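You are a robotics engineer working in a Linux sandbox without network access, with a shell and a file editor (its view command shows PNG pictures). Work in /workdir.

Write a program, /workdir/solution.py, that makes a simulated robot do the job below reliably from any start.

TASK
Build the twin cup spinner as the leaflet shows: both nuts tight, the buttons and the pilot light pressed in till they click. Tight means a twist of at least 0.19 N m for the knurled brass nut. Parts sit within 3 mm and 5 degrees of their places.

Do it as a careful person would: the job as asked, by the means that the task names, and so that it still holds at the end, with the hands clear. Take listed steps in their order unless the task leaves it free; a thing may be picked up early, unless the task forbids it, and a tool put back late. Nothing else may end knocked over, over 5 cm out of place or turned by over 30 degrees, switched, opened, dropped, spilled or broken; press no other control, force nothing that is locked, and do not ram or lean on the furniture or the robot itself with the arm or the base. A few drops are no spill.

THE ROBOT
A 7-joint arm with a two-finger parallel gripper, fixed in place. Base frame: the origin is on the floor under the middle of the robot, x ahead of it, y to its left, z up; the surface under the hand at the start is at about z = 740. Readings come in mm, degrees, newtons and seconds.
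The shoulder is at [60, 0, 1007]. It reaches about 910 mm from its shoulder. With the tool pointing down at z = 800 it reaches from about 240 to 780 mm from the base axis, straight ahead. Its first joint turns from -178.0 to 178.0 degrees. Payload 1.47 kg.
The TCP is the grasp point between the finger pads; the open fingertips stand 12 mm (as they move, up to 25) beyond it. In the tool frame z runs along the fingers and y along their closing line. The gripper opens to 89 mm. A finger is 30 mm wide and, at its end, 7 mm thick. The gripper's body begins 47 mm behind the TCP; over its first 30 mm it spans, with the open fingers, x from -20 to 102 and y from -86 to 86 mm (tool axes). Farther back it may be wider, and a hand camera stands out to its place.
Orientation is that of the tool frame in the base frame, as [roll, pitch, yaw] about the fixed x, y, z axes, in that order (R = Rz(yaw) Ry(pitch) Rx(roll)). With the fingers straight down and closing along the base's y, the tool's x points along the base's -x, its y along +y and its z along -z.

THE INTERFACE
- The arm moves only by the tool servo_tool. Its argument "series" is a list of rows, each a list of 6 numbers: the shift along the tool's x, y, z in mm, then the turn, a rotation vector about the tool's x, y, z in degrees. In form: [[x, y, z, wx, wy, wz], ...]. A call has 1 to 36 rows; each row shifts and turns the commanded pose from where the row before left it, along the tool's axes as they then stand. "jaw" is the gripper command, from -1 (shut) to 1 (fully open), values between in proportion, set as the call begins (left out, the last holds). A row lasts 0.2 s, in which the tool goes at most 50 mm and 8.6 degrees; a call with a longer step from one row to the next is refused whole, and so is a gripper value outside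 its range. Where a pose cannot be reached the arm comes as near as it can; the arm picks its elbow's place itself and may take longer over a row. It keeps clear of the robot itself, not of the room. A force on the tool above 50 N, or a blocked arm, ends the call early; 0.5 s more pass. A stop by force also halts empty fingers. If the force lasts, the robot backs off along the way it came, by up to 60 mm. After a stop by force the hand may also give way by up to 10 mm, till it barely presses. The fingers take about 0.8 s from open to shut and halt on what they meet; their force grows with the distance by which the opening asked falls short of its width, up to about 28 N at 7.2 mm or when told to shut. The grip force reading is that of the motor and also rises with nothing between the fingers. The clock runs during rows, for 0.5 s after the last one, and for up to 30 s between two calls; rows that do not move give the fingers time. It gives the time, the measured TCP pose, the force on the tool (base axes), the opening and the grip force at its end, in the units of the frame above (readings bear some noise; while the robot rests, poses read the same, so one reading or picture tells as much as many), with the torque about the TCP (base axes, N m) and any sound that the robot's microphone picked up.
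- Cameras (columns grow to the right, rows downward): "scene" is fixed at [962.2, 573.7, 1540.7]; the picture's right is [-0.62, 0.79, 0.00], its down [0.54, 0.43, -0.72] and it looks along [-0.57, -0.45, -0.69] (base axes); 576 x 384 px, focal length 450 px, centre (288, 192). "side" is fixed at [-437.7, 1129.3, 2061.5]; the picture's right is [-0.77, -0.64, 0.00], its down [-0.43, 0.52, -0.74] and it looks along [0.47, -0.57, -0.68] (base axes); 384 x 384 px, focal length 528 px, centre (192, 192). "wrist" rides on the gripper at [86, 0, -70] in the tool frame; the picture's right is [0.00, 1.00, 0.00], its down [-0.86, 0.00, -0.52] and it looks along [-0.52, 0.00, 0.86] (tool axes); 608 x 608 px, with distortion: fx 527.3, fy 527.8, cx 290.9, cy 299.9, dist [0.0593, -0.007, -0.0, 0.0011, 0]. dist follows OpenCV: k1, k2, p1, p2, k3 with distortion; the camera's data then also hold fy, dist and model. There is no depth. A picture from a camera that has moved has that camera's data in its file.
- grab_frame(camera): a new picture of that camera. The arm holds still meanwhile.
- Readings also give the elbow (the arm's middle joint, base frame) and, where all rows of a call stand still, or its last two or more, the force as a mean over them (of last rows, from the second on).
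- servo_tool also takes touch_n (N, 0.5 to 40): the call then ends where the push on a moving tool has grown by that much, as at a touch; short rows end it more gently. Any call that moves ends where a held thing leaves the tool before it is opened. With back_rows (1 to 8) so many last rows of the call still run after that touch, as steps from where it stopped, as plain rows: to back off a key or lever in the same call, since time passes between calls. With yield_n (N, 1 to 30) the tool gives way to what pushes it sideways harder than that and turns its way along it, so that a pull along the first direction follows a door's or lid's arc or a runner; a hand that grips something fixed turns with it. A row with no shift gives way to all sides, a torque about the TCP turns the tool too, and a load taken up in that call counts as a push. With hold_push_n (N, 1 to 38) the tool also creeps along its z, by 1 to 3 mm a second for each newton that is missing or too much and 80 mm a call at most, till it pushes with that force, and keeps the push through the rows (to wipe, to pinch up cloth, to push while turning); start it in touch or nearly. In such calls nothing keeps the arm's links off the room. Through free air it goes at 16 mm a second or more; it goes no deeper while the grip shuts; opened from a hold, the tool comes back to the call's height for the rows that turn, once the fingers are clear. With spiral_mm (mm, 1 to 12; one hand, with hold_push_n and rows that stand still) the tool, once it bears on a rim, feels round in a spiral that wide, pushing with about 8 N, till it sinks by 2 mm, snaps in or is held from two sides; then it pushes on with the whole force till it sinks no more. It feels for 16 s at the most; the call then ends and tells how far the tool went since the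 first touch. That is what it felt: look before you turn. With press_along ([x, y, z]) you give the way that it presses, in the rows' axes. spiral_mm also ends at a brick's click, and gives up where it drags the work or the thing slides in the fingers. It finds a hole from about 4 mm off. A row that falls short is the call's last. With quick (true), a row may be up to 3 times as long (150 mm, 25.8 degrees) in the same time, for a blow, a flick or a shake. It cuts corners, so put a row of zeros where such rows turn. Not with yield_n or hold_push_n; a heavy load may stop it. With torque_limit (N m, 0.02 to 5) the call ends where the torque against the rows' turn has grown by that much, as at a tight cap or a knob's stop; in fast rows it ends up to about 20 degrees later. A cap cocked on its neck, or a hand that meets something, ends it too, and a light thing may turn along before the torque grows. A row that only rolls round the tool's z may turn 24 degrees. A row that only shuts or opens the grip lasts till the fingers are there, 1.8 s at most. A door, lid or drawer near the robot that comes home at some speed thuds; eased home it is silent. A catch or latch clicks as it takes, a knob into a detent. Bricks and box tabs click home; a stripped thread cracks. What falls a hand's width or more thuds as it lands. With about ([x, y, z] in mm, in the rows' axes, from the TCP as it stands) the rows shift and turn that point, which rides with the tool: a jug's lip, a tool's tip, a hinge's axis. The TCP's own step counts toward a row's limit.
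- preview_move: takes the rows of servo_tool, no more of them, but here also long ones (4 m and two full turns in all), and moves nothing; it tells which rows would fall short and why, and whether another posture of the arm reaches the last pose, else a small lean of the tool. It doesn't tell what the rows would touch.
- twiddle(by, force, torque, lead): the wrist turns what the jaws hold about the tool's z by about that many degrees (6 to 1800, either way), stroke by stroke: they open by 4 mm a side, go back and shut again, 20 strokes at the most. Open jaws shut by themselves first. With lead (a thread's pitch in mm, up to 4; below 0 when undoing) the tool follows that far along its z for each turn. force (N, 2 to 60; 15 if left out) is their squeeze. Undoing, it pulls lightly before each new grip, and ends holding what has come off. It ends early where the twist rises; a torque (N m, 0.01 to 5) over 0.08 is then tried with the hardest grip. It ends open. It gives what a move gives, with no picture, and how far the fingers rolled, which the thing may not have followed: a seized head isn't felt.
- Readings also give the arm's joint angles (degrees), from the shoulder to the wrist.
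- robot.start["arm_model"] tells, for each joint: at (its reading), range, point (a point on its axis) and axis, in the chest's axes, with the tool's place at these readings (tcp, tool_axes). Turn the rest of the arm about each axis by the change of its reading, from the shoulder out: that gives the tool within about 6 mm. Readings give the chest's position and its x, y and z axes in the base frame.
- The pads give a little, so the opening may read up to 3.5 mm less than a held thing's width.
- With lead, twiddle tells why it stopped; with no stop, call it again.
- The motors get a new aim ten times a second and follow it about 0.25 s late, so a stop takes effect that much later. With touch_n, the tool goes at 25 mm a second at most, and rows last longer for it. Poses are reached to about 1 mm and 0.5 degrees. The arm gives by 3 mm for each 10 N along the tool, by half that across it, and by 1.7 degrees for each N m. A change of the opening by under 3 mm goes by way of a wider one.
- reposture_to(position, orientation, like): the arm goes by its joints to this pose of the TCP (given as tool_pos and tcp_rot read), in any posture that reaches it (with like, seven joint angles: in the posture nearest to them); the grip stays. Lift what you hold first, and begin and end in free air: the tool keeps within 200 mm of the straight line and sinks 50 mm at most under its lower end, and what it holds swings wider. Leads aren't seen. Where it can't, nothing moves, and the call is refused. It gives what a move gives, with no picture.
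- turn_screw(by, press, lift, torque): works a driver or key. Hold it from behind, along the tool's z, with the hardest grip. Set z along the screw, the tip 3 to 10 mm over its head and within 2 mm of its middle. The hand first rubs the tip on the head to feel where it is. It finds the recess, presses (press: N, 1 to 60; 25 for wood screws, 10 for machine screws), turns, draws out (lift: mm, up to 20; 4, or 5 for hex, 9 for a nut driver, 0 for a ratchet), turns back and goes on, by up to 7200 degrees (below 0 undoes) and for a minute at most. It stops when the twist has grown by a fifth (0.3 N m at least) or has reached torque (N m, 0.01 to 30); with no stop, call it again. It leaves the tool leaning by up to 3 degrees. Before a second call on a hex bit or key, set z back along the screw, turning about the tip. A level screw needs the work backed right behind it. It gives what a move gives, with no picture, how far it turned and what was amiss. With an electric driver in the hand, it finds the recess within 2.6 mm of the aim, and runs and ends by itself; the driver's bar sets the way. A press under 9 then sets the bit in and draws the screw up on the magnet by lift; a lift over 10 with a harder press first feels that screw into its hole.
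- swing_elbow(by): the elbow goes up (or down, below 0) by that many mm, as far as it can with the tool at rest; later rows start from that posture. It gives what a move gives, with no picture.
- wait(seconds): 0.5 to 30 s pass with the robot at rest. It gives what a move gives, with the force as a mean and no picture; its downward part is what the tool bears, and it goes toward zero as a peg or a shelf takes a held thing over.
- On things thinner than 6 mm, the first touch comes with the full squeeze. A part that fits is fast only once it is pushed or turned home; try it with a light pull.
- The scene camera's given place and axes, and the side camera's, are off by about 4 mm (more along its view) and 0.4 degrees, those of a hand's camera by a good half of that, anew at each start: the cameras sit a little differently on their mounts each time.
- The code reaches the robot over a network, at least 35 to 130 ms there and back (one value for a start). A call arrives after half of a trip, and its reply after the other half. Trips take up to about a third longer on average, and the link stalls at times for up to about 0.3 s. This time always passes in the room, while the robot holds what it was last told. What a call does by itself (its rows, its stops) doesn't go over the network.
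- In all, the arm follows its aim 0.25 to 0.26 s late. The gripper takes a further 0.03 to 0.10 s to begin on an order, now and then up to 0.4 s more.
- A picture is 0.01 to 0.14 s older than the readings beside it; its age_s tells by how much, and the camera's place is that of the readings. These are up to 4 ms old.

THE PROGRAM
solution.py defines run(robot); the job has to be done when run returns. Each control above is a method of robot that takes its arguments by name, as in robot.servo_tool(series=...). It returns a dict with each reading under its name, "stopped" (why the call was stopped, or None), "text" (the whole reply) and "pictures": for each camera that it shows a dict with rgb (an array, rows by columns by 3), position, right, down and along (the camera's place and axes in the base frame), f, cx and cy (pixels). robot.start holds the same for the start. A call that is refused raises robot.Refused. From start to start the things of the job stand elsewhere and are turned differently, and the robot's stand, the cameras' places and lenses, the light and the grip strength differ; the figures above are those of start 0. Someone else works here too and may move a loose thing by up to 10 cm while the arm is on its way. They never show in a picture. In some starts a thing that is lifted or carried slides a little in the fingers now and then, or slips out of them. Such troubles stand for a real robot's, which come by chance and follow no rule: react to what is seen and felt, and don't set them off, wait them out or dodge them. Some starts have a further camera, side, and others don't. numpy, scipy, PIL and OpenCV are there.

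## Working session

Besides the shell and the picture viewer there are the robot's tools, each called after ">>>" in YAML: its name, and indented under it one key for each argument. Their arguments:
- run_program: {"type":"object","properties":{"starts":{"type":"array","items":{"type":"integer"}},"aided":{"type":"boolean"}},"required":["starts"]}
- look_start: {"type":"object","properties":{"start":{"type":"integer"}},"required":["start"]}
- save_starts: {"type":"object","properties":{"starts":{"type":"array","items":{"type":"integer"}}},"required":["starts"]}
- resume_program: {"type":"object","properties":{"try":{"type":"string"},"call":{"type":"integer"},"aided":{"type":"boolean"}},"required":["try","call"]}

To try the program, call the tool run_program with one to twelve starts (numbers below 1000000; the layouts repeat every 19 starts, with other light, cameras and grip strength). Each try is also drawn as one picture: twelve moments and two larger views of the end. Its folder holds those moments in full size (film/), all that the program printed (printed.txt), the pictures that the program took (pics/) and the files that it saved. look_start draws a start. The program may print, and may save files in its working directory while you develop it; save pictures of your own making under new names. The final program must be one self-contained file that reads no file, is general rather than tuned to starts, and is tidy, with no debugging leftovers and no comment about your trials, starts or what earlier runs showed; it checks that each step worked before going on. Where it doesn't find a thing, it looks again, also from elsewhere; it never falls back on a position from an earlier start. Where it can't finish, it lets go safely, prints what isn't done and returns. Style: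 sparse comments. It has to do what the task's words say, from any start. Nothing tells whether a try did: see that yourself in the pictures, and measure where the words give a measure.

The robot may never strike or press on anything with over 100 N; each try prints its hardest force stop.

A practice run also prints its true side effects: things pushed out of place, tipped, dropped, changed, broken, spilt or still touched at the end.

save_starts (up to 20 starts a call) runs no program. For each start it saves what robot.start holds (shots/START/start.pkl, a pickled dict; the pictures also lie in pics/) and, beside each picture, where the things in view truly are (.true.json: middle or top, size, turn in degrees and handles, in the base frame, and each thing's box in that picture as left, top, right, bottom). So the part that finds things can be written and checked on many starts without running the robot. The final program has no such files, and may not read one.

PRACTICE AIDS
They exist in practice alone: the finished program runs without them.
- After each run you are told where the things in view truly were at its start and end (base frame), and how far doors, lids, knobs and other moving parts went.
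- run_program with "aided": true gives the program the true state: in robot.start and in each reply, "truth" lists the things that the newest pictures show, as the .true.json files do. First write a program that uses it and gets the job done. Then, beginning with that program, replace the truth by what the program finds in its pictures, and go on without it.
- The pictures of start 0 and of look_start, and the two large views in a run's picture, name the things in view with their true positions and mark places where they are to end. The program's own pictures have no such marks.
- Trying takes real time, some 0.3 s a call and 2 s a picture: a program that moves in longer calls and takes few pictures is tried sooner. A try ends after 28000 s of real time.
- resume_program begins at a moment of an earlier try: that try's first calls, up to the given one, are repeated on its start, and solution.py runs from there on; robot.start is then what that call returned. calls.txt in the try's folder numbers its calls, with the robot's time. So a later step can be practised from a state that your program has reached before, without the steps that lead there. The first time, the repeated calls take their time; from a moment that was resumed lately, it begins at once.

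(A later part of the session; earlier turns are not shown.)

>>> run_program:
  starts: [88,89,90,91,92,93,94,95,96,97,98,99]

```text
start 88: the program ran to its end; ended at 1753 s after 935 calls; force stops 0; side effects: none; picture: runs/024_start88/film.png
truly, at the start (base frame, mm): motor hood middle [368.0, 565.0, 801.0], turned 137.0 degrees; gear motor middle [177.0, 542.0, 778.0], turned 142.0 degrees; spacer tube middle [198.0, 594.0, 799.0], turned -45.0 degrees; roller post middle [396.0, 283.0, 775.0], turned -45.0 degrees; roller middle [622.0, 205.0, 766.0], turned -116.0 degrees; roller middle [665.0, 163.0, 766.0], turned -116.0 degrees; drip pan middle [550.0, 115.0, 760.0], turned -36.0 degrees; orange foam arm middle [792.0, 247.0, 782.0], turned 135.0 degrees; gear motor middle [141.0, 643.0, 766.0], turned -141.0 degrees; spacer tube middle [240.0, 552.0, 799.0], turned -45.0 degrees; roller post middle [445.0, 233.0, 775.0], turned -45.0 degrees; roller middle [707.0, 120.0, 766.0], turned -116.0 degrees; roller middle [750.0, 78.0, 766.0], turned -116.0 degrees; drip pan middle [684.0, -10.0, 760.0], turned 138.0 degrees; orange foam arm middle [735.0, 191.0, 782.0], turned 135.0 degrees; knurled brass nut middle [417.0, 724.0, 747.0], turned 171.0 degrees
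truly, at the end (base frame, mm): motor hood middle [435.0, 469.0, 807.0], turned -45.0 degrees; gear motor middle [478.0, 487.0, 814.0], turned -45.0 degrees; spacer tube middle [376.0, 410.0, 805.0], turned -73.0 degrees; roller post middle [562.0, 403.0, 781.0], turned -45.0 degrees; roller middle [570.0, 411.0, 799.0], turned -139.0 degrees; roller middle [554.0, 395.0, 799.0], turned -135.0 degrees; drip pan middle [614.0, 352.0, 766.0], turned -45.0 degrees; orange foam arm middle [505.0, 341.0, 815.0], turned 134.0 degrees; gear motor middle [419.0, 427.0, 814.0], turned -45.0 degrees; spacer tube middle [496.0, 529.0, 805.0], turned -73.0 degrees; roller post middle [502.0, 343.0, 781.0], turned -45.0 degrees; roller middle [510.0, 352.0, 799.0], turned -153.0 degrees; roller middle [494.0, 335.0, 799.0], turned -136.0 degrees; drip pan middle [555.0, 292.0, 766.0], turned 135.0 degrees; orange foam arm middle [565.0, 400.0, 815.0], turned 135.0 degrees; knurled brass nut middle [495.0, 529.0, 863.0], turned 101.0 degrees
The spinner is built.

start 89: the program ran to its end; ended at 4751 s after 2690 calls; force stops 0; side effects: twin pilot on the floor; picture: runs/024_start89/film.png
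truly, at the start (base frame, mm): motor hood middle [299.0, 780.0, 798.0], turned -74.0 degrees; gear motor middle [68.0, 710.0, 766.0], turned 55.0 degrees; spacer tube middle [92.0, 629.0, 799.0], turned -45.0 degrees; roller post middle [290.0, 318.0, 775.0], turned -45.0 degrees; roller middle [516.0, 240.0, 766.0], turned -123.0 degrees; roller middle [559.0, 198.0, 766.0], turned -123.0 degrees; drip pan middle [409.0, 202.0, 760.0], turned 139.0 degrees; orange foam arm middle [686.0, 283.0, 782.0], turned 135.0 degrees; gear motor middle [180.0, 545.0, 778.0], turned 73.0 degrees; spacer tube middle [134.0, 587.0, 799.0], turned -45.0 degrees; roller post middle [339.0, 269.0, 775.0], turned -45.0 degrees; roller middle [601.0, 156.0, 766.0], turned -123.0 degrees; roller middle [643.0, 113.0, 766.0], turned -123.0 degrees; drip pan middle [576.0, 59.0, 760.0], turned -90.0 degrees; orange foam arm middle [629.0, 226.0, 782.0], turned 135.0 degrees; knurled brass nut middle [-40.0, 593.0, 747.0], turned -65.0 degrees
truly, at the end (base frame, mm): motor hood middle [329.0, 506.0, 807.0], turned -45.0 degrees; gear motor middle [312.0, 463.0, 814.0], turned -45.0 degrees; spacer tube middle [270.0, 445.0, 805.0], turned -93.0 degrees; roller post middle [290.0, 318.0, 775.0], turned -45.0 degrees; roller middle [516.0, 241.0, 766.0], turned -129.0 degrees; roller middle [558.0, 198.0, 766.0], turned -129.0 degrees; drip pan middle [409.0, 202.0, 760.0], turned 139.0 degrees; orange foam arm middle [686.0, 283.0, 782.0], turned 135.0 degrees; gear motor middle [371.0, 522.0, 814.0], turned -45.0 degrees; spacer tube middle [388.0, 564.0, 805.0], turned -60.0 degrees; roller post middle [339.0, 269.0, 775.0], turned -45.0 degrees; roller middle [601.0, 156.0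, 766.0], turned -129.0 degrees; roller middle [643.0, 113.0, 766.0], turned -129.0 degrees; drip pan middle [576.0, 59.0, 760.0], turned -90.0 degrees; orange foam arm middle [629.0, 226.0, 782.0], turned 135.0 degrees; knurled brass nut middle [270.0, 446.0, 863.0], turned -145.0 degrees
Trying again: there is no free way
Trying again: the hood met something on its way
Trying again: the nut has moved
Trying again: the pilot light did not go in
Trying again: the pilot light did not go in
Trying again: a pilot light was not found
Trying again: a pilot light was not found
Trying again: a pilot light was not found
Trying again: a pilot light was not found
Trying again: a pilot light was not found
Trying again: a pilot light was not found
Trying again: a pilot light was not found
Trying again: a pilot light was not found
Trying again: a pilot light was not found
Trying again: a pilot light was not found
Trying again: a pilot light was not found
Trying again: a pilot light was not found
Trying again: a pilot light was not found
Trying again: a pilot light was not found
Giving up: the pilot light could not be built in
Not done: pilot light, button, button, roller post, roller post, roller, roller, roller, roller, drip pan, drip pan, foam arm, foam arm

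start 90: the program ran to its end; ended at 2028 s after 1102 calls; force stops 0; side effects: none; picture: runs/024_start90/film.png
truly, at the start (base frame, mm): motor hood middle [373.0, 631.0, 801.0], turned 137.0 degrees; gear motor middle [292.0, 818.0, 778.0], turned 63.0 degrees; spacer tube middle [198.0, 665.0, 799.0], turned -45.0 degrees; roller post middle [396.0, 354.0, 775.0], turned -45.0 degrees; roller middle [622.0, 276.0, 766.0], turned -119.0 degrees; roller middle [665.0, 233.0, 766.0], turned -119.0 degrees; drip pan middle [561.0, 202.0, 760.0], turned 39.0 degrees; orange foam arm middle [792.0, 318.0, 782.0], turned 135.0 degrees; gear motor middle [147.0, 760.0, 766.0], turned 119.0 degrees; spacer tube middle [240.0, 622.0, 799.0], turned -45.0 degrees; roller post middle [445.0, 304.0, 775.0], turned -45.0 degrees; roller middle [707.0, 191.0, 766.0], turned -119.0 degrees; roller middle [750.0, 148.0, 766.0], turned -119.0 degrees; drip pan middle [618.0, 106.0, 760.0], turned -156.0 degrees; orange foam arm middle [735.0, 262.0, 782.0], turned 135.0 degrees; knurled brass nut middle [203.0, 582.0, 759.0], turned -33.0 degrees
truly, at the end (base frame, mm): motor hood middle [436.0, 541.0, 807.0], turned -45.0 degrees; gear motor middle [478.0, 557.0, 814.0], turned -45.0 degrees; spacer tube middle [376.0, 481.0, 805.0], turned -75.0 degrees; roller post middle [562.0, 474.0, 781.0], turned -45.0 degrees; roller middle [570.0, 482.0, 799.0], turned -142.0 degrees; roller middle [554.0, 465.0, 799.0], turned -136.0 degrees; drip pan middle [614.0, 422.0, 766.0], turned -45.0 degrees; orange foam arm middle [505.0, 411.0, 815.0], turned 135.0 degrees; gear motor middle [419.0, 498.0, 814.0], turned -45.0 degrees; spacer tube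 middle [496.0, 600.0, 805.0], turned -59.0 degrees; roller post middle [502.0, 415.0, 781.0], turned -45.0 degrees; roller middle [510.0, 423.0, 799.0], turned -138.0 degrees; roller middle [494.0, 406.0, 799.0], turned -136.0 degrees; drip pan middle [554.0, 363.0, 766.0], turned 135.0 degrees; orange foam arm middle [564.0, 471.0, 815.0], turned 136.0 degrees; knurled brass nut middle [376.0, 481.0, 863.0], turned -77.0 degrees
The spinner is built.

start 91: the program ran to its end; ended at 1876 s after 986 calls; force stops 0; side effects: none; picture: runs/024_start91/film.png
truly, at the start (base frame, mm): motor hood middle [305.0, 543.0, 801.0], turned -45.0 degrees; gear motor middle [333.0, 745.0, 766.0], turned -63.0 degrees; spacer tube middle [127.0, 594.0, 799.0], turned -45.0 degrees; roller post middle [325.0, 283.0, 775.0], turned -45.0 degrees; roller middle [552.0, 205.0, 766.0], turned -125.0 degrees; roller middle [594.0, 163.0, 766.0], turned -125.0 degrees; drip pan middle [487.0, 101.0, 760.0], turned 164.0 degrees; orange foam arm middle [721.0, 247.0, 782.0], turned 135.0 degrees; gear motor middle [117.0, 696.0, 766.0], turned -41.0 degrees; spacer tube middle [170.0, 552.0, 799.0], turned -45.0 degrees; roller post middle [375.0, 233.0, 775.0], turned -45.0 degrees; roller middle [636.0, 120.0, 766.0], turned -125.0 degrees; roller middle [679.0, 78.0, 766.0], turned -125.0 degrees; drip pan middle [631.0, -11.0, 760.0], turned 136.0 degrees; orange foam arm middle [665.0, 191.0, 782.0], turned 135.0 degrees; knurled brass nut middle [214.0, 753.0, 749.0], turned 71.0 degrees
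truly, at the end (base frame, mm): motor hood middle [365.0, 470.0, 807.0], turned -45.0 degrees; gear motor middle [408.0, 487.0, 814.0], turned -45.0 degrees; spacer tube middle [305.0, 409.0, 805.0], turned -89.0 degrees; roller post middle [491.0, 403.0, 781.0], turned -45.0 degrees; roller middle [500.0, 411.0, 799.0], turned -156.0 degrees; roller middle [483.0, 395.0, 799.0], turned 67.0 degrees; drip pan middle [544.0, 350.0, 766.0], turned 135.0 degrees; orange foam arm middle [435.0, 341.0, 816.0], turned 137.0 degrees; gear motor middle [348.0, 427.0, 814.0], turned -45.0 degrees; spacer tube middle [424.0, 530.0, 805.0], turned -59.0 degrees; roller post middle [432.0, 344.0, 781.0], turned -45.0 degrees; roller middle [440.0, 352.0, 799.0], turned 83.0 degrees; roller middle [424.0, 336.0, 799.0], turned -137.0 degrees; drip pan middle [484.0, 291.0, 766.0], turned 135.0 degrees; orange foam arm middle [494.0, 401.0, 815.0], turned 135.0 degrees; knurled brass nut middle [306.0, 410.0, 863.0], turned -31.0 degrees
Trying again: stopped in row 8: the held thing left the tool; the commanded pose is now the measured one
The spinner is built.

start 92: the program ran to its end; ended at 1182 s after 730 calls; force stops 0; side effects: none; picture: runs/024_start92/film.png
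truly, at the start (base frame, mm): motor hood middle [374.0, 506.0, 766.0], turned 86.0 degrees; gear motor middle [539.0, 245.0, 778.0], turned -34.0 degrees; spacer tube middle [410.0, 380.0, 799.0], turned -90.0 degrees; roller post middle [330.0, 20.0, 775.0], turned -90.0 degrees; roller middle [435.0, -195.0, 766.0], turned -170.0 degrees; roller middle [435.0, -255.0, 766.0], turned -170.0 degrees; drip pan middle [319.0, -168.0, 760.0], turned 44.0 degrees; orange foam arm middle [585.0, -285.0, 782.0], turned 90.0 degrees; gear motor middle [664.0, 349.0, 766.0], turned 53.0 degrees; spacer tube middle [410.0, 320.0, 799.0], turned -90.0 degrees; roller post middle [330.0, -50.0, 775.0], turned -90.0 degrees; roller middle [435.0, -315.0, 766.0], turned -170.0 degrees; roller middle [435.0, -375.0, 766.0], turned -170.0 degrees; drip pan middle [345.0, -442.0, 756.0], turned 81.0 degrees; orange foam arm middle [505.0, -285.0, 782.0], turned 90.0 degrees; knurled brass nut middle [269.0, 140.0, 752.0], turned -93.0 degrees
truly, at the end (base frame, mm): motor hood middle [374.0, 506.0, 766.0], turned 86.0 degrees; gear motor middle [532.0, 106.0, 814.0], turned -90.0 degrees; spacer tube middle [574.0, 125.0, 805.0], turned -151.0 degrees; roller post middle [330.0, 20.0, 775.0], turned -90.0 degrees; roller middle [435.0, -195.0, 766.0], turned -173.0 degrees; roller middle [435.0, -255.0, 766.0], turned -173.0 degrees; drip pan middle [319.0, -168.0, 760.0], turned 44.0 degrees; orange foam arm middle [585.0, -285.0, 782.0], turned 90.0 degrees; gear motor middle [448.0, 106.0, 814.0], turned -90.0 degrees; spacer tube middle [619.0, 154.0, 761.0], turned 103.0 degrees; roller post middle [330.0, -50.0, 775.0], turned -90.0 degrees; roller middle [435.0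, -315.0, 766.0], turned -173.0 degrees; roller middle [435.0, -375.0, 766.0], turned -173.0 degrees; drip pan middle [345.0, -442.0, 756.0], turned 81.0 degrees; orange foam arm middle [505.0, -285.0, 782.0], turned 90.0 degrees; knurled brass nut middle [269.0, 140.0, 752.0], turned -93.0 degrees
Trying again: the held thing left the tool; the commanded pose is now the measured one
Trying again: there is no way to take the spacer tube
Trying again: there is no way to take the spacer tube
Trying again: there is no way to take the spacer tube
Trying again: there is no way to take the spacer tube
Trying again: there is no way to take the spacer tube
Trying again: there is no way to take the spacer tube
Trying again: there is no way to take the spacer tube
Trying again: there is no way to take the spacer tube
Trying again: there is no way to take the spacer tube
Trying again: there is no way to take the spacer tube
Trying again: there is no way to take the spacer tube
Trying again: there is no way to take the spacer tube
Trying again: there is no way to take the spacer tube
Trying again: there is no way to take the spacer tube
Trying again: there is no way to take the spacer tube
Trying again: there is no way to take the spacer tube
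Giving up: the spacer tube could not be built in
Not done: spacer tube, hood, nut, nut, pilot light, button, button, roller post, roller post, roller, roller, roller, roller, drip pan, drip pan, foam arm, foam arm

start 93: the program ran to its end; ended at 2041 s after 1079 calls; force stops 0; side effects: none; picture: runs/024_start93/film.png
truly, at the start (base frame, mm): motor hood middle [270.0, 578.0, 801.0], turned -45.0 degrees; gear motor middle [300.0, 763.0, 772.0], turned 152.0 degrees; spacer tube middle [92.0, 629.0, 799.0], turned -45.0 degrees; roller post middle [290.0, 318.0, 775.0], turned -45.0 degrees; roller middle [516.0, 240.0, 766.0], turned -121.0 degrees; roller middle [559.0, 198.0, 766.0], turned -121.0 degrees; drip pan middle [383.0, 208.0, 760.0], turned -95.0 degrees; orange foam arm middle [686.0, 283.0, 782.0], turned 135.0 degrees; gear motor middle [151.0, 760.0, 778.0], turned 120.0 degrees; spacer tube middle [134.0, 587.0, 799.0], turned -45.0 degrees; roller post middle [339.0, 269.0, 775.0], turned -45.0 degrees; roller middle [601.0, 156.0, 766.0], turned -121.0 degrees; roller middle [643.0, 113.0, 766.0], turned -121.0 degrees; drip pan middle [601.0, 24.0, 760.0], turned 88.0 degrees; orange foam arm middle [629.0, 226.0, 782.0], turned 135.0 degrees; knurled brass nut middle [24.0, 507.0, 753.0], turned -49.0 degrees
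truly, at the end (base frame, mm): motor hood middle [330.0, 505.0, 807.0], turned -45.0 degrees; gear motor middle [313.0, 463.0, 814.0], turned -45.0 degrees; spacer tube middle [271.0, 446.0, 805.0], turned -93.0 degrees; roller post middle [456.0, 438.0, 781.0], turned -45.0 degrees; roller middle [464.0, 446.0, 799.0], turned -154.0 degrees; roller middle [448.0, 430.0, 799.0], turned -136.0 degrees; drip pan middle [508.0, 386.0, 766.0], turned 135.0 degrees; orange foam arm middle [400.0, 376.0, 815.0], turned 135.0 degrees; gear motor middle [372.0, 522.0, 814.0], turned -45.0 degrees; spacer tube middle [389.0, 565.0, 805.0], turned -77.0 degrees; roller post middle [396.0, 379.0, 781.0], turned -45.0 degrees; roller middle [404.0, 388.0, 799.0], turned -141.0 degrees; roller middle [388.0, 371.0, 799.0], turned -137.0 degrees; drip pan middle [449.0, 326.0, 766.0], turned -45.0 degrees; orange foam arm middle [459.0, 436.0, 815.0], turned 135.0 degrees; knurled brass nut middle [389.0, 564.0, 863.0], turned -170.0 degrees
The spinner is built.

start 94: the program ran to its end; ended at 1635 s after 867 calls; force stops 0; side effects: none; picture: runs/024_start94/film.png
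truly, at the start (base frame, mm): motor hood middle [500.0, 168.0, 801.0], turned -90.0 degrees; gear motor middle [399.0, 433.0, 766.0], turned 126.0 degrees; spacer tube middle [410.0, 330.0, 799.0], turned -90.0 degrees; roller post middle [330.0, -30.0, 775.0], turned -90.0 degrees; roller middle [435.0, -245.0, 766.0], turned -167.0 degrees; roller middle [435.0, -305.0, 766.0], turned -167.0 degrees; drip pan middle [303.0, -240.0, 760.0], turned -89.0 degrees; orange foam arm middle [585.0, -335.0, 782.0], turned 90.0 degrees; gear motor middle [575.0, 302.0, 778.0], turned -83.0 degrees; spacer tube middle [410.0, 270.0, 799.0], turned -90.0 degrees; roller post middle [330.0, -100.0, 775.0], turned -90.0 degrees; roller middle [435.0, -365.0, 766.0], turned -167.0 degrees; roller middle [435.0, -425.0, 766.0], turned -167.0 degrees; drip pan middle [308.0, -479.0, 758.0], turned -6.0 degrees; orange foam arm middle [505.0, -335.0, 782.0], turned 90.0 degrees; knurled brass nut middle [274.0, 105.0, 747.0], turned -144.0 degrees
truly, at the end (base frame, mm): motor hood middle [491.0, 75.0, 807.0], turned -90.0 degrees; gear motor middle [448.0, 56.0, 814.0], turned -90.0 degrees; spacer tube middle [406.0, 74.0, 805.0], turned -136.0 degrees; roller post middle [533.0, -62.0, 781.0], turned -90.0 degrees; roller middle [544.0, -62.0, 799.0], turned 177.0 degrees; roller middle [521.0, -62.0, 799.0], turned 180.0 degrees; drip pan middle [532.0, -136.0, 766.0], turned -90.0 degrees; orange foam arm middle [449.0, -65.0, 815.0], turned 90.0 degrees; gear motor middle [532.0, 56.0, 814.0], turned -90.0 degrees; spacer tube middle [575.0, 74.0, 805.0], turned -120.0 degrees; roller post middle [449.0, -62.0, 781.0], turned -90.0 degrees; roller middle [460.0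, -62.0, 799.0], turned 101.0 degrees; roller middle [437.0, -63.0, 799.0], turned 104.0 degrees; drip pan middle [448.0, -135.0, 766.0], turned -90.0 degrees; orange foam arm middle [533.0, -68.0, 815.0], turned 91.0 degrees; knurled brass nut middle [406.0, 74.0, 863.0], turned 39.0 degrees
The spinner is built.

start 95: the program ran to its end; ended at 1743 s after 916 calls; force stops 0; side effects: none; picture: runs/024_start95/film.png
truly, at the start (base frame, mm): motor hood middle [547.0, 498.0, 798.0], turned -21.0 degrees; gear motor middle [338.0, 518.0, 766.0], turned -179.0 degrees; spacer tube middle [410.0, 430.0, 799.0], turned -90.0 degrees; roller post middle [330.0, 70.0, 775.0], turned -90.0 degrees; roller middle [435.0, -145.0, 766.0], turned -154.0 degrees; roller middle [435.0, -205.0, 766.0], turned -154.0 degrees; drip pan middle [301.0, -182.0, 760.0], turned -1.0 degrees; orange foam arm middle [585.0, -235.0, 782.0], turned 90.0 degrees; gear motor middle [305.0, 435.0, 778.0], turned -66.0 degrees; spacer tube middle [410.0, 370.0, 799.0], turned -90.0 degrees; roller post middle [330.0, 0.0, 775.0], turned -90.0 degrees; roller middle [435.0, -265.0, 766.0], turned -154.0 degrees; roller middle [435.0, -325.0, 766.0], turned -154.0 degrees; drip pan middle [326.0, -346.0, 760.0], turned -54.0 degrees; orange foam arm middle [505.0, -235.0, 782.0], turned 90.0 degrees; knurled brass nut middle [647.0, 306.0, 747.0], turned 119.0 degrees
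truly, at the end (base frame, mm): motor hood middle [489.0, 175.0, 807.0], turned -90.0 degrees; gear motor middle [448.0, 157.0, 814.0], turned -90.0 degrees; spacer tube middle [406.0, 175.0, 805.0], turned -146.0 degrees; roller post middle [532.0, 38.0, 781.0], turned 90.0 degrees; roller middle [544.0, 37.0, 799.0], turned 158.0 degrees; roller middle [521.0, 37.0, 799.0], turned 179.0 degrees; drip pan middle [532.0, -36.0, 766.0], turned -90.0 degrees; orange foam arm middle [448.0, 33.0, 815.0], turned 92.0 degrees; gear motor middle [532.0, 156.0, 814.0], turned -90.0 degrees; spacer tube middle [573.0, 174.0, 805.0], turned -120.0 degrees; roller post middle [448.0, 38.0, 781.0], turned -90.0 degrees; roller middle [460.0, 39.0, 799.0], turned 179.0 degrees; roller middle [437.0, 39.0, 799.0], turned 177.0 degrees; drip pan middle [448.0, -35.0, 766.0], turned -90.0 degrees; orange foam arm middle [532.0, 34.0, 815.0], turned 90.0 degrees; knurled brass nut middle [574.0, 174.0, 863.0], turned -57.0 degrees
The spinner is built.

start 96: the program ran to its end; ended at 2788 s after 2130 calls; force stops 0; side effects: none; picture: runs/024_start96/film.png
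truly, at the start (base frame, mm): motor hood middle [500.0, 168.0, 801.0], turned -90.0 degrees; gear motor middle [614.0, 311.0, 778.0], turned -70.0 degrees; spacer tube middle [410.0, 330.0, 799.0], turned -90.0 degrees; roller post middle [330.0, -30.0, 775.0], turned -90.0 degrees; roller middle [435.0, -245.0, 766.0], turned -168.0 degrees; roller middle [435.0, -305.0, 766.0], turned -168.0 degrees; drip pan middle [286.0, -227.0, 759.0], turned -89.0 degrees; orange foam arm middle [585.0, -335.0, 782.0], turned 90.0 degrees; gear motor middle [337.0, 421.0, 766.0], turned 162.0 degrees; spacer tube middle [410.0, 270.0, 799.0], turned -90.0 degrees; roller post middle [330.0, -100.0, 775.0], turned -90.0 degrees; roller middle [435.0, -365.0, 766.0], turned -168.0 degrees; roller middle [435.0, -425.0, 766.0], turned -168.0 degrees; drip pan middle [376.0, -502.0, 755.0], turned -19.0 degrees; orange foam arm middle [505.0, -335.0, 782.0], turned 90.0 degrees; knurled brass nut middle [276.0, 281.0, 753.0], turned 86.0 degrees
truly, at the end (base frame, mm): motor hood middle [491.0, 74.0, 807.0], turned -90.0 degrees; gear motor middle [532.0, 57.0, 814.0], turned -90.0 degrees; spacer tube middle [405.0, 74.0, 805.0], turned -137.0 degrees; roller post middle [330.0, -30.0, 775.0], turned -90.0 degrees; roller middle [435.0, -245.0, 766.0], turned -172.0 degrees; roller middle [435.0, -305.0, 766.0], turned -172.0 degrees; drip pan middle [361.0, -390.0, 760.0], turned -60.0 degrees; orange foam arm middle [585.0, -335.0, 782.0], turned 90.0 degrees; gear motor middle [448.0, 56.0, 814.0], turned -90.0 degrees; spacer tube middle [574.0, 75.0, 805.0], turned -110.0 degrees; roller post middle [330.0, -100.0, 775.0], turned -90.0 degrees; roller middle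 [435.0, -365.0, 766.0], turned -172.0 degrees; roller middle [435.0, -425.0, 766.0], turned -172.0 degrees; drip pan middle [376.0, -503.0, 754.0], turned -19.0 degrees; orange foam arm middle [505.0, -335.0, 782.0], turned 90.0 degrees; knurled brass nut middle [574.0, 74.0, 863.0], turned -158.0 degrees
Trying again: stopped in row 6: the held thing left the tool; the commanded pose is now the measured one
Trying again: the arm fell short
Trying again: the arm fell short
Trying again: a nut was not found
Trying again: a nut was not found
Trying again: a nut was not found
Trying again: a nut was not found
Trying again: a nut was not found
Trying again: a nut was not found
Trying again: a nut was not found
Trying again: a nut was not found
Trying again: a nut was not found
Trying again: a nut was not found
Trying again: a nut was not found
Trying again: a nut was not found
Trying again: a nut was not found
Trying again: a nut was not found
Giving up: the nut could not be built in
Not done: nut, pilot light, button, button, roller post, roller post, roller, roller, roller, roller, drip pan, drip pan, foam arm, foam arm

start 97: the program ran to its end; ended at 1955 s after 1077 calls; force stops 0; side effects: none; picture: runs/024_start97/film.png
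truly, at the start (base frame, mm): motor hood middle [305.0, 472.0, 801.0], turned -45.0 degrees; gear motor middle [298.0, 629.0, 778.0], turned -45.0 degrees; spacer tube middle [127.0, 523.0, 799.0], turned -45.0 degrees; roller post middle [325.0, 212.0, 775.0], turned -45.0 degrees; roller middle [552.0, 134.0, 766.0], turned -122.0 degrees; roller middle [594.0, 92.0, 766.0], turned -122.0 degrees; drip pan middle [565.0, -67.0, 760.0], turned -60.0 degrees; orange foam arm middle [721.0, 177.0, 782.0], turned 135.0 degrees; gear motor middle [154.0, 665.0, 771.0], turned -142.0 degrees; spacer tube middle [170.0, 481.0, 799.0], turned -45.0 degrees; roller post middle [375.0, 163.0, 775.0], turned -45.0 degrees; roller middle [636.0, 49.0, 766.0], turned -122.0 degrees; roller middle [679.0, 7.0, 766.0], turned -122.0 degrees; drip pan middle [672.0, -101.0, 754.0], turned -134.0 degrees; orange foam arm middle [665.0, 120.0, 782.0], turned 135.0 degrees; knurled brass nut middle [77.0, 528.0, 759.0], turned 89.0 degrees
truly, at the end (base frame, mm): motor hood middle [366.0, 399.0, 807.0], turned -45.0 degrees; gear motor middle [407.0, 416.0, 814.0], turned -45.0 degrees; spacer tube middle [305.0, 339.0, 805.0], turned -90.0 degrees; roller post middle [491.0, 332.0, 781.0], turned -45.0 degrees; roller middle [499.0, 340.0, 799.0], turned 45.0 degrees; roller middle [483.0, 324.0, 799.0], turned 50.0 degrees; drip pan middle [543.0, 281.0, 766.0], turned -45.0 degrees; orange foam arm middle [435.0, 269.0, 815.0], turned 136.0 degrees; gear motor middle [348.0, 357.0, 814.0], turned -45.0 degrees; spacer tube middle [424.0, 458.0, 805.0], turned -74.0 degrees; roller post middle [431.0, 273.0, 781.0], turned -45.0 degrees; roller middle [440.0, 281.0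, 799.0], turned -143.0 degrees; roller middle [423.0, 265.0, 799.0], turned -136.0 degrees; drip pan middle [483.0, 221.0, 766.0], turned 135.0 degrees; orange foam arm middle [495.0, 328.0, 815.0], turned 134.0 degrees; knurled brass nut middle [305.0, 339.0, 863.0], turned 48.0 degrees
Trying again: reposture_to was refused: it found no way there; nothing moved
Trying again: the drip pan has moved
The spinner is built.

start 98: the program ran to its end; ended at 2103 s after 1054 calls; force stops 0; side effects: none; picture: runs/024_start98/film.png
truly, at the start (base frame, mm): motor hood middle [235.0, 543.0, 801.0], turned -45.0 degrees; gear motor middle [-33.0, 599.0, 766.0], turned 130.0 degrees; spacer tube middle [57.0, 594.0, 799.0], turned -45.0 degrees; roller post middle [255.0, 283.0, 775.0], turned -45.0 degrees; roller middle [481.0, 205.0, 766.0], turned -120.0 degrees; roller middle [523.0, 163.0, 766.0], turned -120.0 degrees; drip pan middle [390.0, 129.0, 760.0], turned -45.0 degrees; orange foam arm middle [651.0, 247.0, 782.0], turned 135.0 degrees; gear motor middle [103.0, 634.0, 778.0], turned 47.0 degrees; spacer tube middle [99.0, 552.0, 799.0], turned -45.0 degrees; roller post middle [304.0, 233.0, 775.0], turned -45.0 degrees; roller middle [566.0, 120.0, 766.0], turned -120.0 degrees; roller middle [608.0, 78.0, 766.0], turned -120.0 degrees; drip pan middle [684.0, 25.0, 754.0], turned 96.0 degrees; orange foam arm middle [594.0, 191.0, 782.0], turned 135.0 degrees; knurled brass nut middle [170.0, 778.0, 750.0], turned 25.0 degrees
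truly, at the end (base frame, mm): motor hood middle [294.0, 471.0, 807.0], turned -45.0 degrees; gear motor middle [277.0, 428.0, 814.0], turned -45.0 degrees; spacer tube middle [235.0, 410.0, 805.0], turned -91.0 degrees; roller post middle [421.0, 403.0, 781.0], turned -45.0 degrees; roller middle [429.0, 411.0, 799.0], turned -164.0 degrees; roller middle [413.0, 395.0, 799.0], turned -136.0 degrees; drip pan middle [473.0, 351.0, 766.0], turned -45.0 degrees; orange foam arm middle [364.0, 341.0, 815.0], turned 135.0 degrees; gear motor middle [337.0, 487.0, 814.0], turned -45.0 degrees; spacer tube middle [354.0, 529.0, 805.0], turned -76.0 degrees; roller post middle [361.0, 344.0, 781.0], turned -45.0 degrees; roller middle [369.0, 352.0, 799.0], turned -154.0 degrees; roller middle [353.0, 336.0, 799.0], turned -136.0 degrees; drip pan middle [413.0, 292.0, 766.0], turned 135.0 degrees; orange foam arm middle [424.0, 400.0, 815.0], turned 135.0 degrees; knurled brass nut middle [235.0, 410.0, 863.0], turned -81.0 degrees
Trying again: the motor has moved
Trying again: the arm fell short
The spinner is built.

start 99: the program ran to its end; ended at 1962 s after 1014 calls; force stops 0; side effects: none; picture: runs/024_start99/film.png
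truly, at the start (base frame, mm): motor hood middle [199.0, 578.0, 801.0], turned -45.0 degrees; gear motor middle [65.0, 794.0, 763.0], turned -129.0 degrees; spacer tube middle [21.0, 629.0, 799.0], turned -45.0 degrees; roller post middle [219.0, 318.0, 775.0], turned -45.0 degrees; roller middle [445.0, 240.0, 766.0], turned -121.0 degrees; roller middle [488.0, 198.0, 766.0], turned -121.0 degrees; drip pan middle [361.0, 151.0, 760.0], turned 92.0 degrees; orange foam arm middle [615.0, 283.0, 782.0], turned 135.0 degrees; gear motor middle [16.0, 713.0, 772.0], turned -129.0 degrees; spacer tube middle [64.0, 587.0, 799.0], turned -45.0 degrees; roller post middle [269.0, 269.0, 775.0], turned -45.0 degrees; roller middle [530.0, 156.0, 766.0], turned -121.0 degrees; roller middle [573.0, 113.0, 766.0], turned -122.0 degrees; drip pan middle [526.0, -10.0, 758.0], turned -84.0 degrees; orange foam arm middle [559.0, 226.0, 782.0], turned 135.0 degrees; knurled brass nut middle [-110.0, 612.0, 747.0], turned -58.0 degrees
truly, at the end (base frame, mm): motor hood middle [260.0, 505.0, 807.0], turned -45.0 degrees; gear motor middle [242.0, 463.0, 814.0], turned -45.0 degrees; spacer tube middle [200.0, 446.0, 805.0], turned -98.0 degrees; roller post middle [385.0, 438.0, 781.0], turned 135.0 degrees; roller middle [393.0, 446.0, 799.0], turned 45.0 degrees; roller middle [377.0, 430.0, 799.0], turned -136.0 degrees; drip pan middle [436.0, 387.0, 766.0], turned 135.0 degrees; orange foam arm middle [328.0, 377.0, 815.0], turned 134.0 degrees; gear motor middle [301.0, 522.0, 814.0], turned -45.0 degrees; spacer tube middle [318.0, 564.0, 805.0], turned -83.0 degrees; roller post middle [326.0, 379.0, 781.0], turned -45.0 degrees; roller middle [334.0, 387.0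, 799.0], turned -165.0 degrees; roller middle [317.0, 371.0, 799.0], turned -136.0 degrees; drip pan middle [377.0, 328.0, 766.0], turned 135.0 degrees; orange foam arm middle [388.0, 435.0, 815.0], turned 135.0 degrees; knurled brass nut middle [199.0, 446.0, 863.0], turned -100.0 degrees
Trying again: the motor is not in the fingers as it was
Trying again: stopped in row 1: the held thing left the tool; the commanded pose is now the measured one
The spinner is built.
```

```bash
cd /workdir && ls runs/024_start89 runs/024_start89/pics | head -30; ls runs/024_start89/pics | wc -l; head -c 1500 runs/024_start89/calls.txt; cat dev/hook.py
```

```text
runs/024_start89:
calls.txt
film
film.png
pics
printed.txt
solution.py

runs/024_start89/pics:
000_scene.json
000_scene.png
000_side.json
000_side.png
000_wrist.json
000_wrist.png
005_wrist.json
005_wrist.png
009_wrist.json
009_wrist.png
012_wrist.json
012_wrist.png
016_wrist.json
016_wrist.png
020_wrist.json
020_wrist.png
023_wrist.json
023_wrist.png
027_wrist.json
027_wrist.png
030_wrist.json
1510
1 4.3 s servo_tool
2 7.8 s reposture_to
3 8.9 s wait
4 9.0 s grab_frame
5 12.1 s reposture_to
6 13.2 s wait
7 13.3 s grab_frame
8 16.4 s reposture_to
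9 17.5 s wait
10 17.6 s grab_frame
11 19.0 s reposture_to
12 20.1 s wait
13 20.2 s grab_frame
14 23.2 s reposture_to
15 24.3 s wait
16 24.5 s grab_frame
17 25.8 s reposture_to
18 26.9 s wait
19 27.1 s grab_frame
20 29.0 s reposture_to
21 30.1 s wait
22 30.2 s grab_frame
23 33.6 s reposture_to
24 34.7 s wait
25 34.8 s grab_frame
26 38.0 s reposture_to
27 39.1 s wait
28 39.2 s grab_frame
29 40.7 s reposture_to
30 41.8 s wait
31 42.0 s grab_frame
32 43.4 s reposture_to
33 44.5 s wait
34 44.6 s grab_frame
35 46.3 s reposture_to
36 47.4 s wait
37 47.5 s grab_frame
38 49.2 s reposture_to
39 50.3 s wait
40 50.4 s grab_frame
41 52.3 s reposture_to
42 53.4 s wait
43 53.5 s grab_frame
44 55.1 s reposture_to
45 56.2 s wait
46 56.3 s grab_frame
47 58.7 s reposture_to
48 59.8 s wait
49 59.9 s grab_frame
50 61.0 s reposture_to
51 62.1 s wait
52 62.2 s grab_frame
53 64.1 s reposture_to
54 65.2 s wait
55 65.3 s grab_frame
56 67.7 s reposture_to
57 68.8 s wait
58 68.9 s grab_frame
59 70.0 s reposture_to
60 71.1 s wait
61 71.2 s grab_frame
62 72.6 s reposture_to
63 73.7 s wait
64 73.8 s grab_frame
65 106.1 s reposture_to
66 107.2 s wait
67 107.3 s grab_frame
68 112.4 s reposture_to
69 113.5 s wait
70 113.7 s grab_frame
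71 119.2 s servo_tool
72 124.3 s reposture_to
73 125.3 s servo_tool
74 126.4 s wait
75 126.5 s grab_frame
76 129.8 s servo_tool
7

# ---- dev hook
import pickle, time, traceback, os
np.set_printoptions(precision=2, suppress=True, linewidth=200)
_EV, _VIEWS, _ST = [], [], dict(n=0, t0=time.time())
def SHOW(T): return np.r_[T[:3, 3], Rotation.from_matrix(T[:3, :3]).as_euler('xyz', degrees=True)].round(1)
def TEXT(r): return ' | '.join(l for l in r['text'].split('\n') if l.split(':')[0] not in ('time', 'tool_pos', 'tcp_rot', 'grasp_force', 'joint angles', 'elbow', 'chest position', 'chest axes'))
_SH = {id(v): k for k, v in list(globals().items()) if isinstance(v, Shape)}
def LOG(*a, **k):
    if k.pop('skip', 0): return
    if 'views' in k: k['views'] = [v.id for v in k['views']]
    if 'others' in k: k['others'] = [(_SH[id(s)], T) for s, T in k['others']]
    if k: k.setdefault('kind', _ST.get('kind')); _EV.append((a[0], k))
    _ST['out'].write(' '.join([f"[{_ST['n']}|{time.time()-_ST['t0']:.0f}s]"] + [f'{x:.2f}' if isinstance(x, float) else str(np.array(x)) if isinstance(x, tuple) else str(x) for x in a] + [str(k.get('views', ''))]).replace('np.float64', '') + '\n')
_vi = View.__init__
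def _vinit(self, picture, camera, hand, width):
    _vi(self, picture, camera, hand, width); self.id = len(_VIEWS)
    _VIEWS.append(dict(pic={**picture, 'rgb': cv2.imencode('.png', picture['rgb'], [cv2.IMWRITE_PNG_COMPRESSION, 1])[1]}, hand=hand, width=width))
View.__init__ = _vinit
class _Proxy:
    def __init__(s, r): s.r = r; s.start = r.start; s.Refused = r.Refused
    def __getattr__(s, n):
        f = getattr(s.r, n)
        def g(**k):
            _ST['n'] += 1; r = f(**k)
            if 'heard' in r['text'] or (r.get('stopped') and 'as was asked' not in r['stopped']): LOG('  !!', n, TEXT(r))
            return r
        return g
_build = Job.build
def _b(self, place):
    _ST['kind'] = place.kind.name; _ST['job'] = self; i = self.places.index(place)
    LOG('==== place', i, place.kind.name, 'robot time', self.arm.reading['time'], self.arm.reading['joint angles'])
    _ST.setdefault('snap', {}).setdefault(i + 100 * (place.tries - 1), dict(call=_ST['n'], i=i, cam={k: v.tolist() for k, v in self.arm.camera.__dict__.items()}, commanded=self.arm.commanded.tolist(), opening=float(self.arm.opening),
        parts=[None if p.T is None else p.T.tolist() for p in self.parts], places=[self.parts.index(p.part) if p.part in self.parts else None for p in self.places]))
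    if i >= STOP_AT: raise SystemExit
    if i in SKIP: place.part = Part(place.kind); place.part.T = place.T; return
    return _build(self, place)
Job.build = _b
_survey = Job.survey
def _s(self):
    _ST['job'] = self
    if not RESUME: return _survey(self)
    for k, v in RESUME['cam'].items(): setattr(self.arm.camera, k, np.array(v, np.float32 if k == 'gain' else float))
    self.arm.commanded = np.array(RESUME['commanded']); self.arm.opening = RESUME['opening']; _ST['n'] = RESUME['call']
    for p, T in zip(self.parts, RESUME['parts']): p.T = None if T is None else np.array(T)
    for p, i in zip(self.places, RESUME['places']): p.part = None if i is None else self.parts[i]
Job.survey = _s
_run = run
def run(robot):
    _ST['out'] = open('log.txt', 'w', buffering=1); _ST['t0'] = time.time()
    if RESUME and 'arm_model' not in robot.start: robot.start['arm_model'] = RESUME['arm_model']
    if RESUME and not robot.start.get('pictures', {}).get('wrist'): robot.start['pictures'] = dict(wrist=dict(position=[0, 0, 0], down=[0, 1, 0], along=[0, 0, 1]))
    try: _run(_Proxy(robot))
    except SystemExit: pass
    except BaseException: LOG(traceback.format_exc()); print(traceback.format_exc()[-300:])
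    job = _ST.get('job')
    pickle.dump(dict(ev=_EV, views=_VIEWS, cam=job.arm.camera.__dict__, snap=_ST.get('snap'), start={k: v for k, v in robot.start.items() if k != 'pictures'}), open('log.pkl', 'wb'))
```

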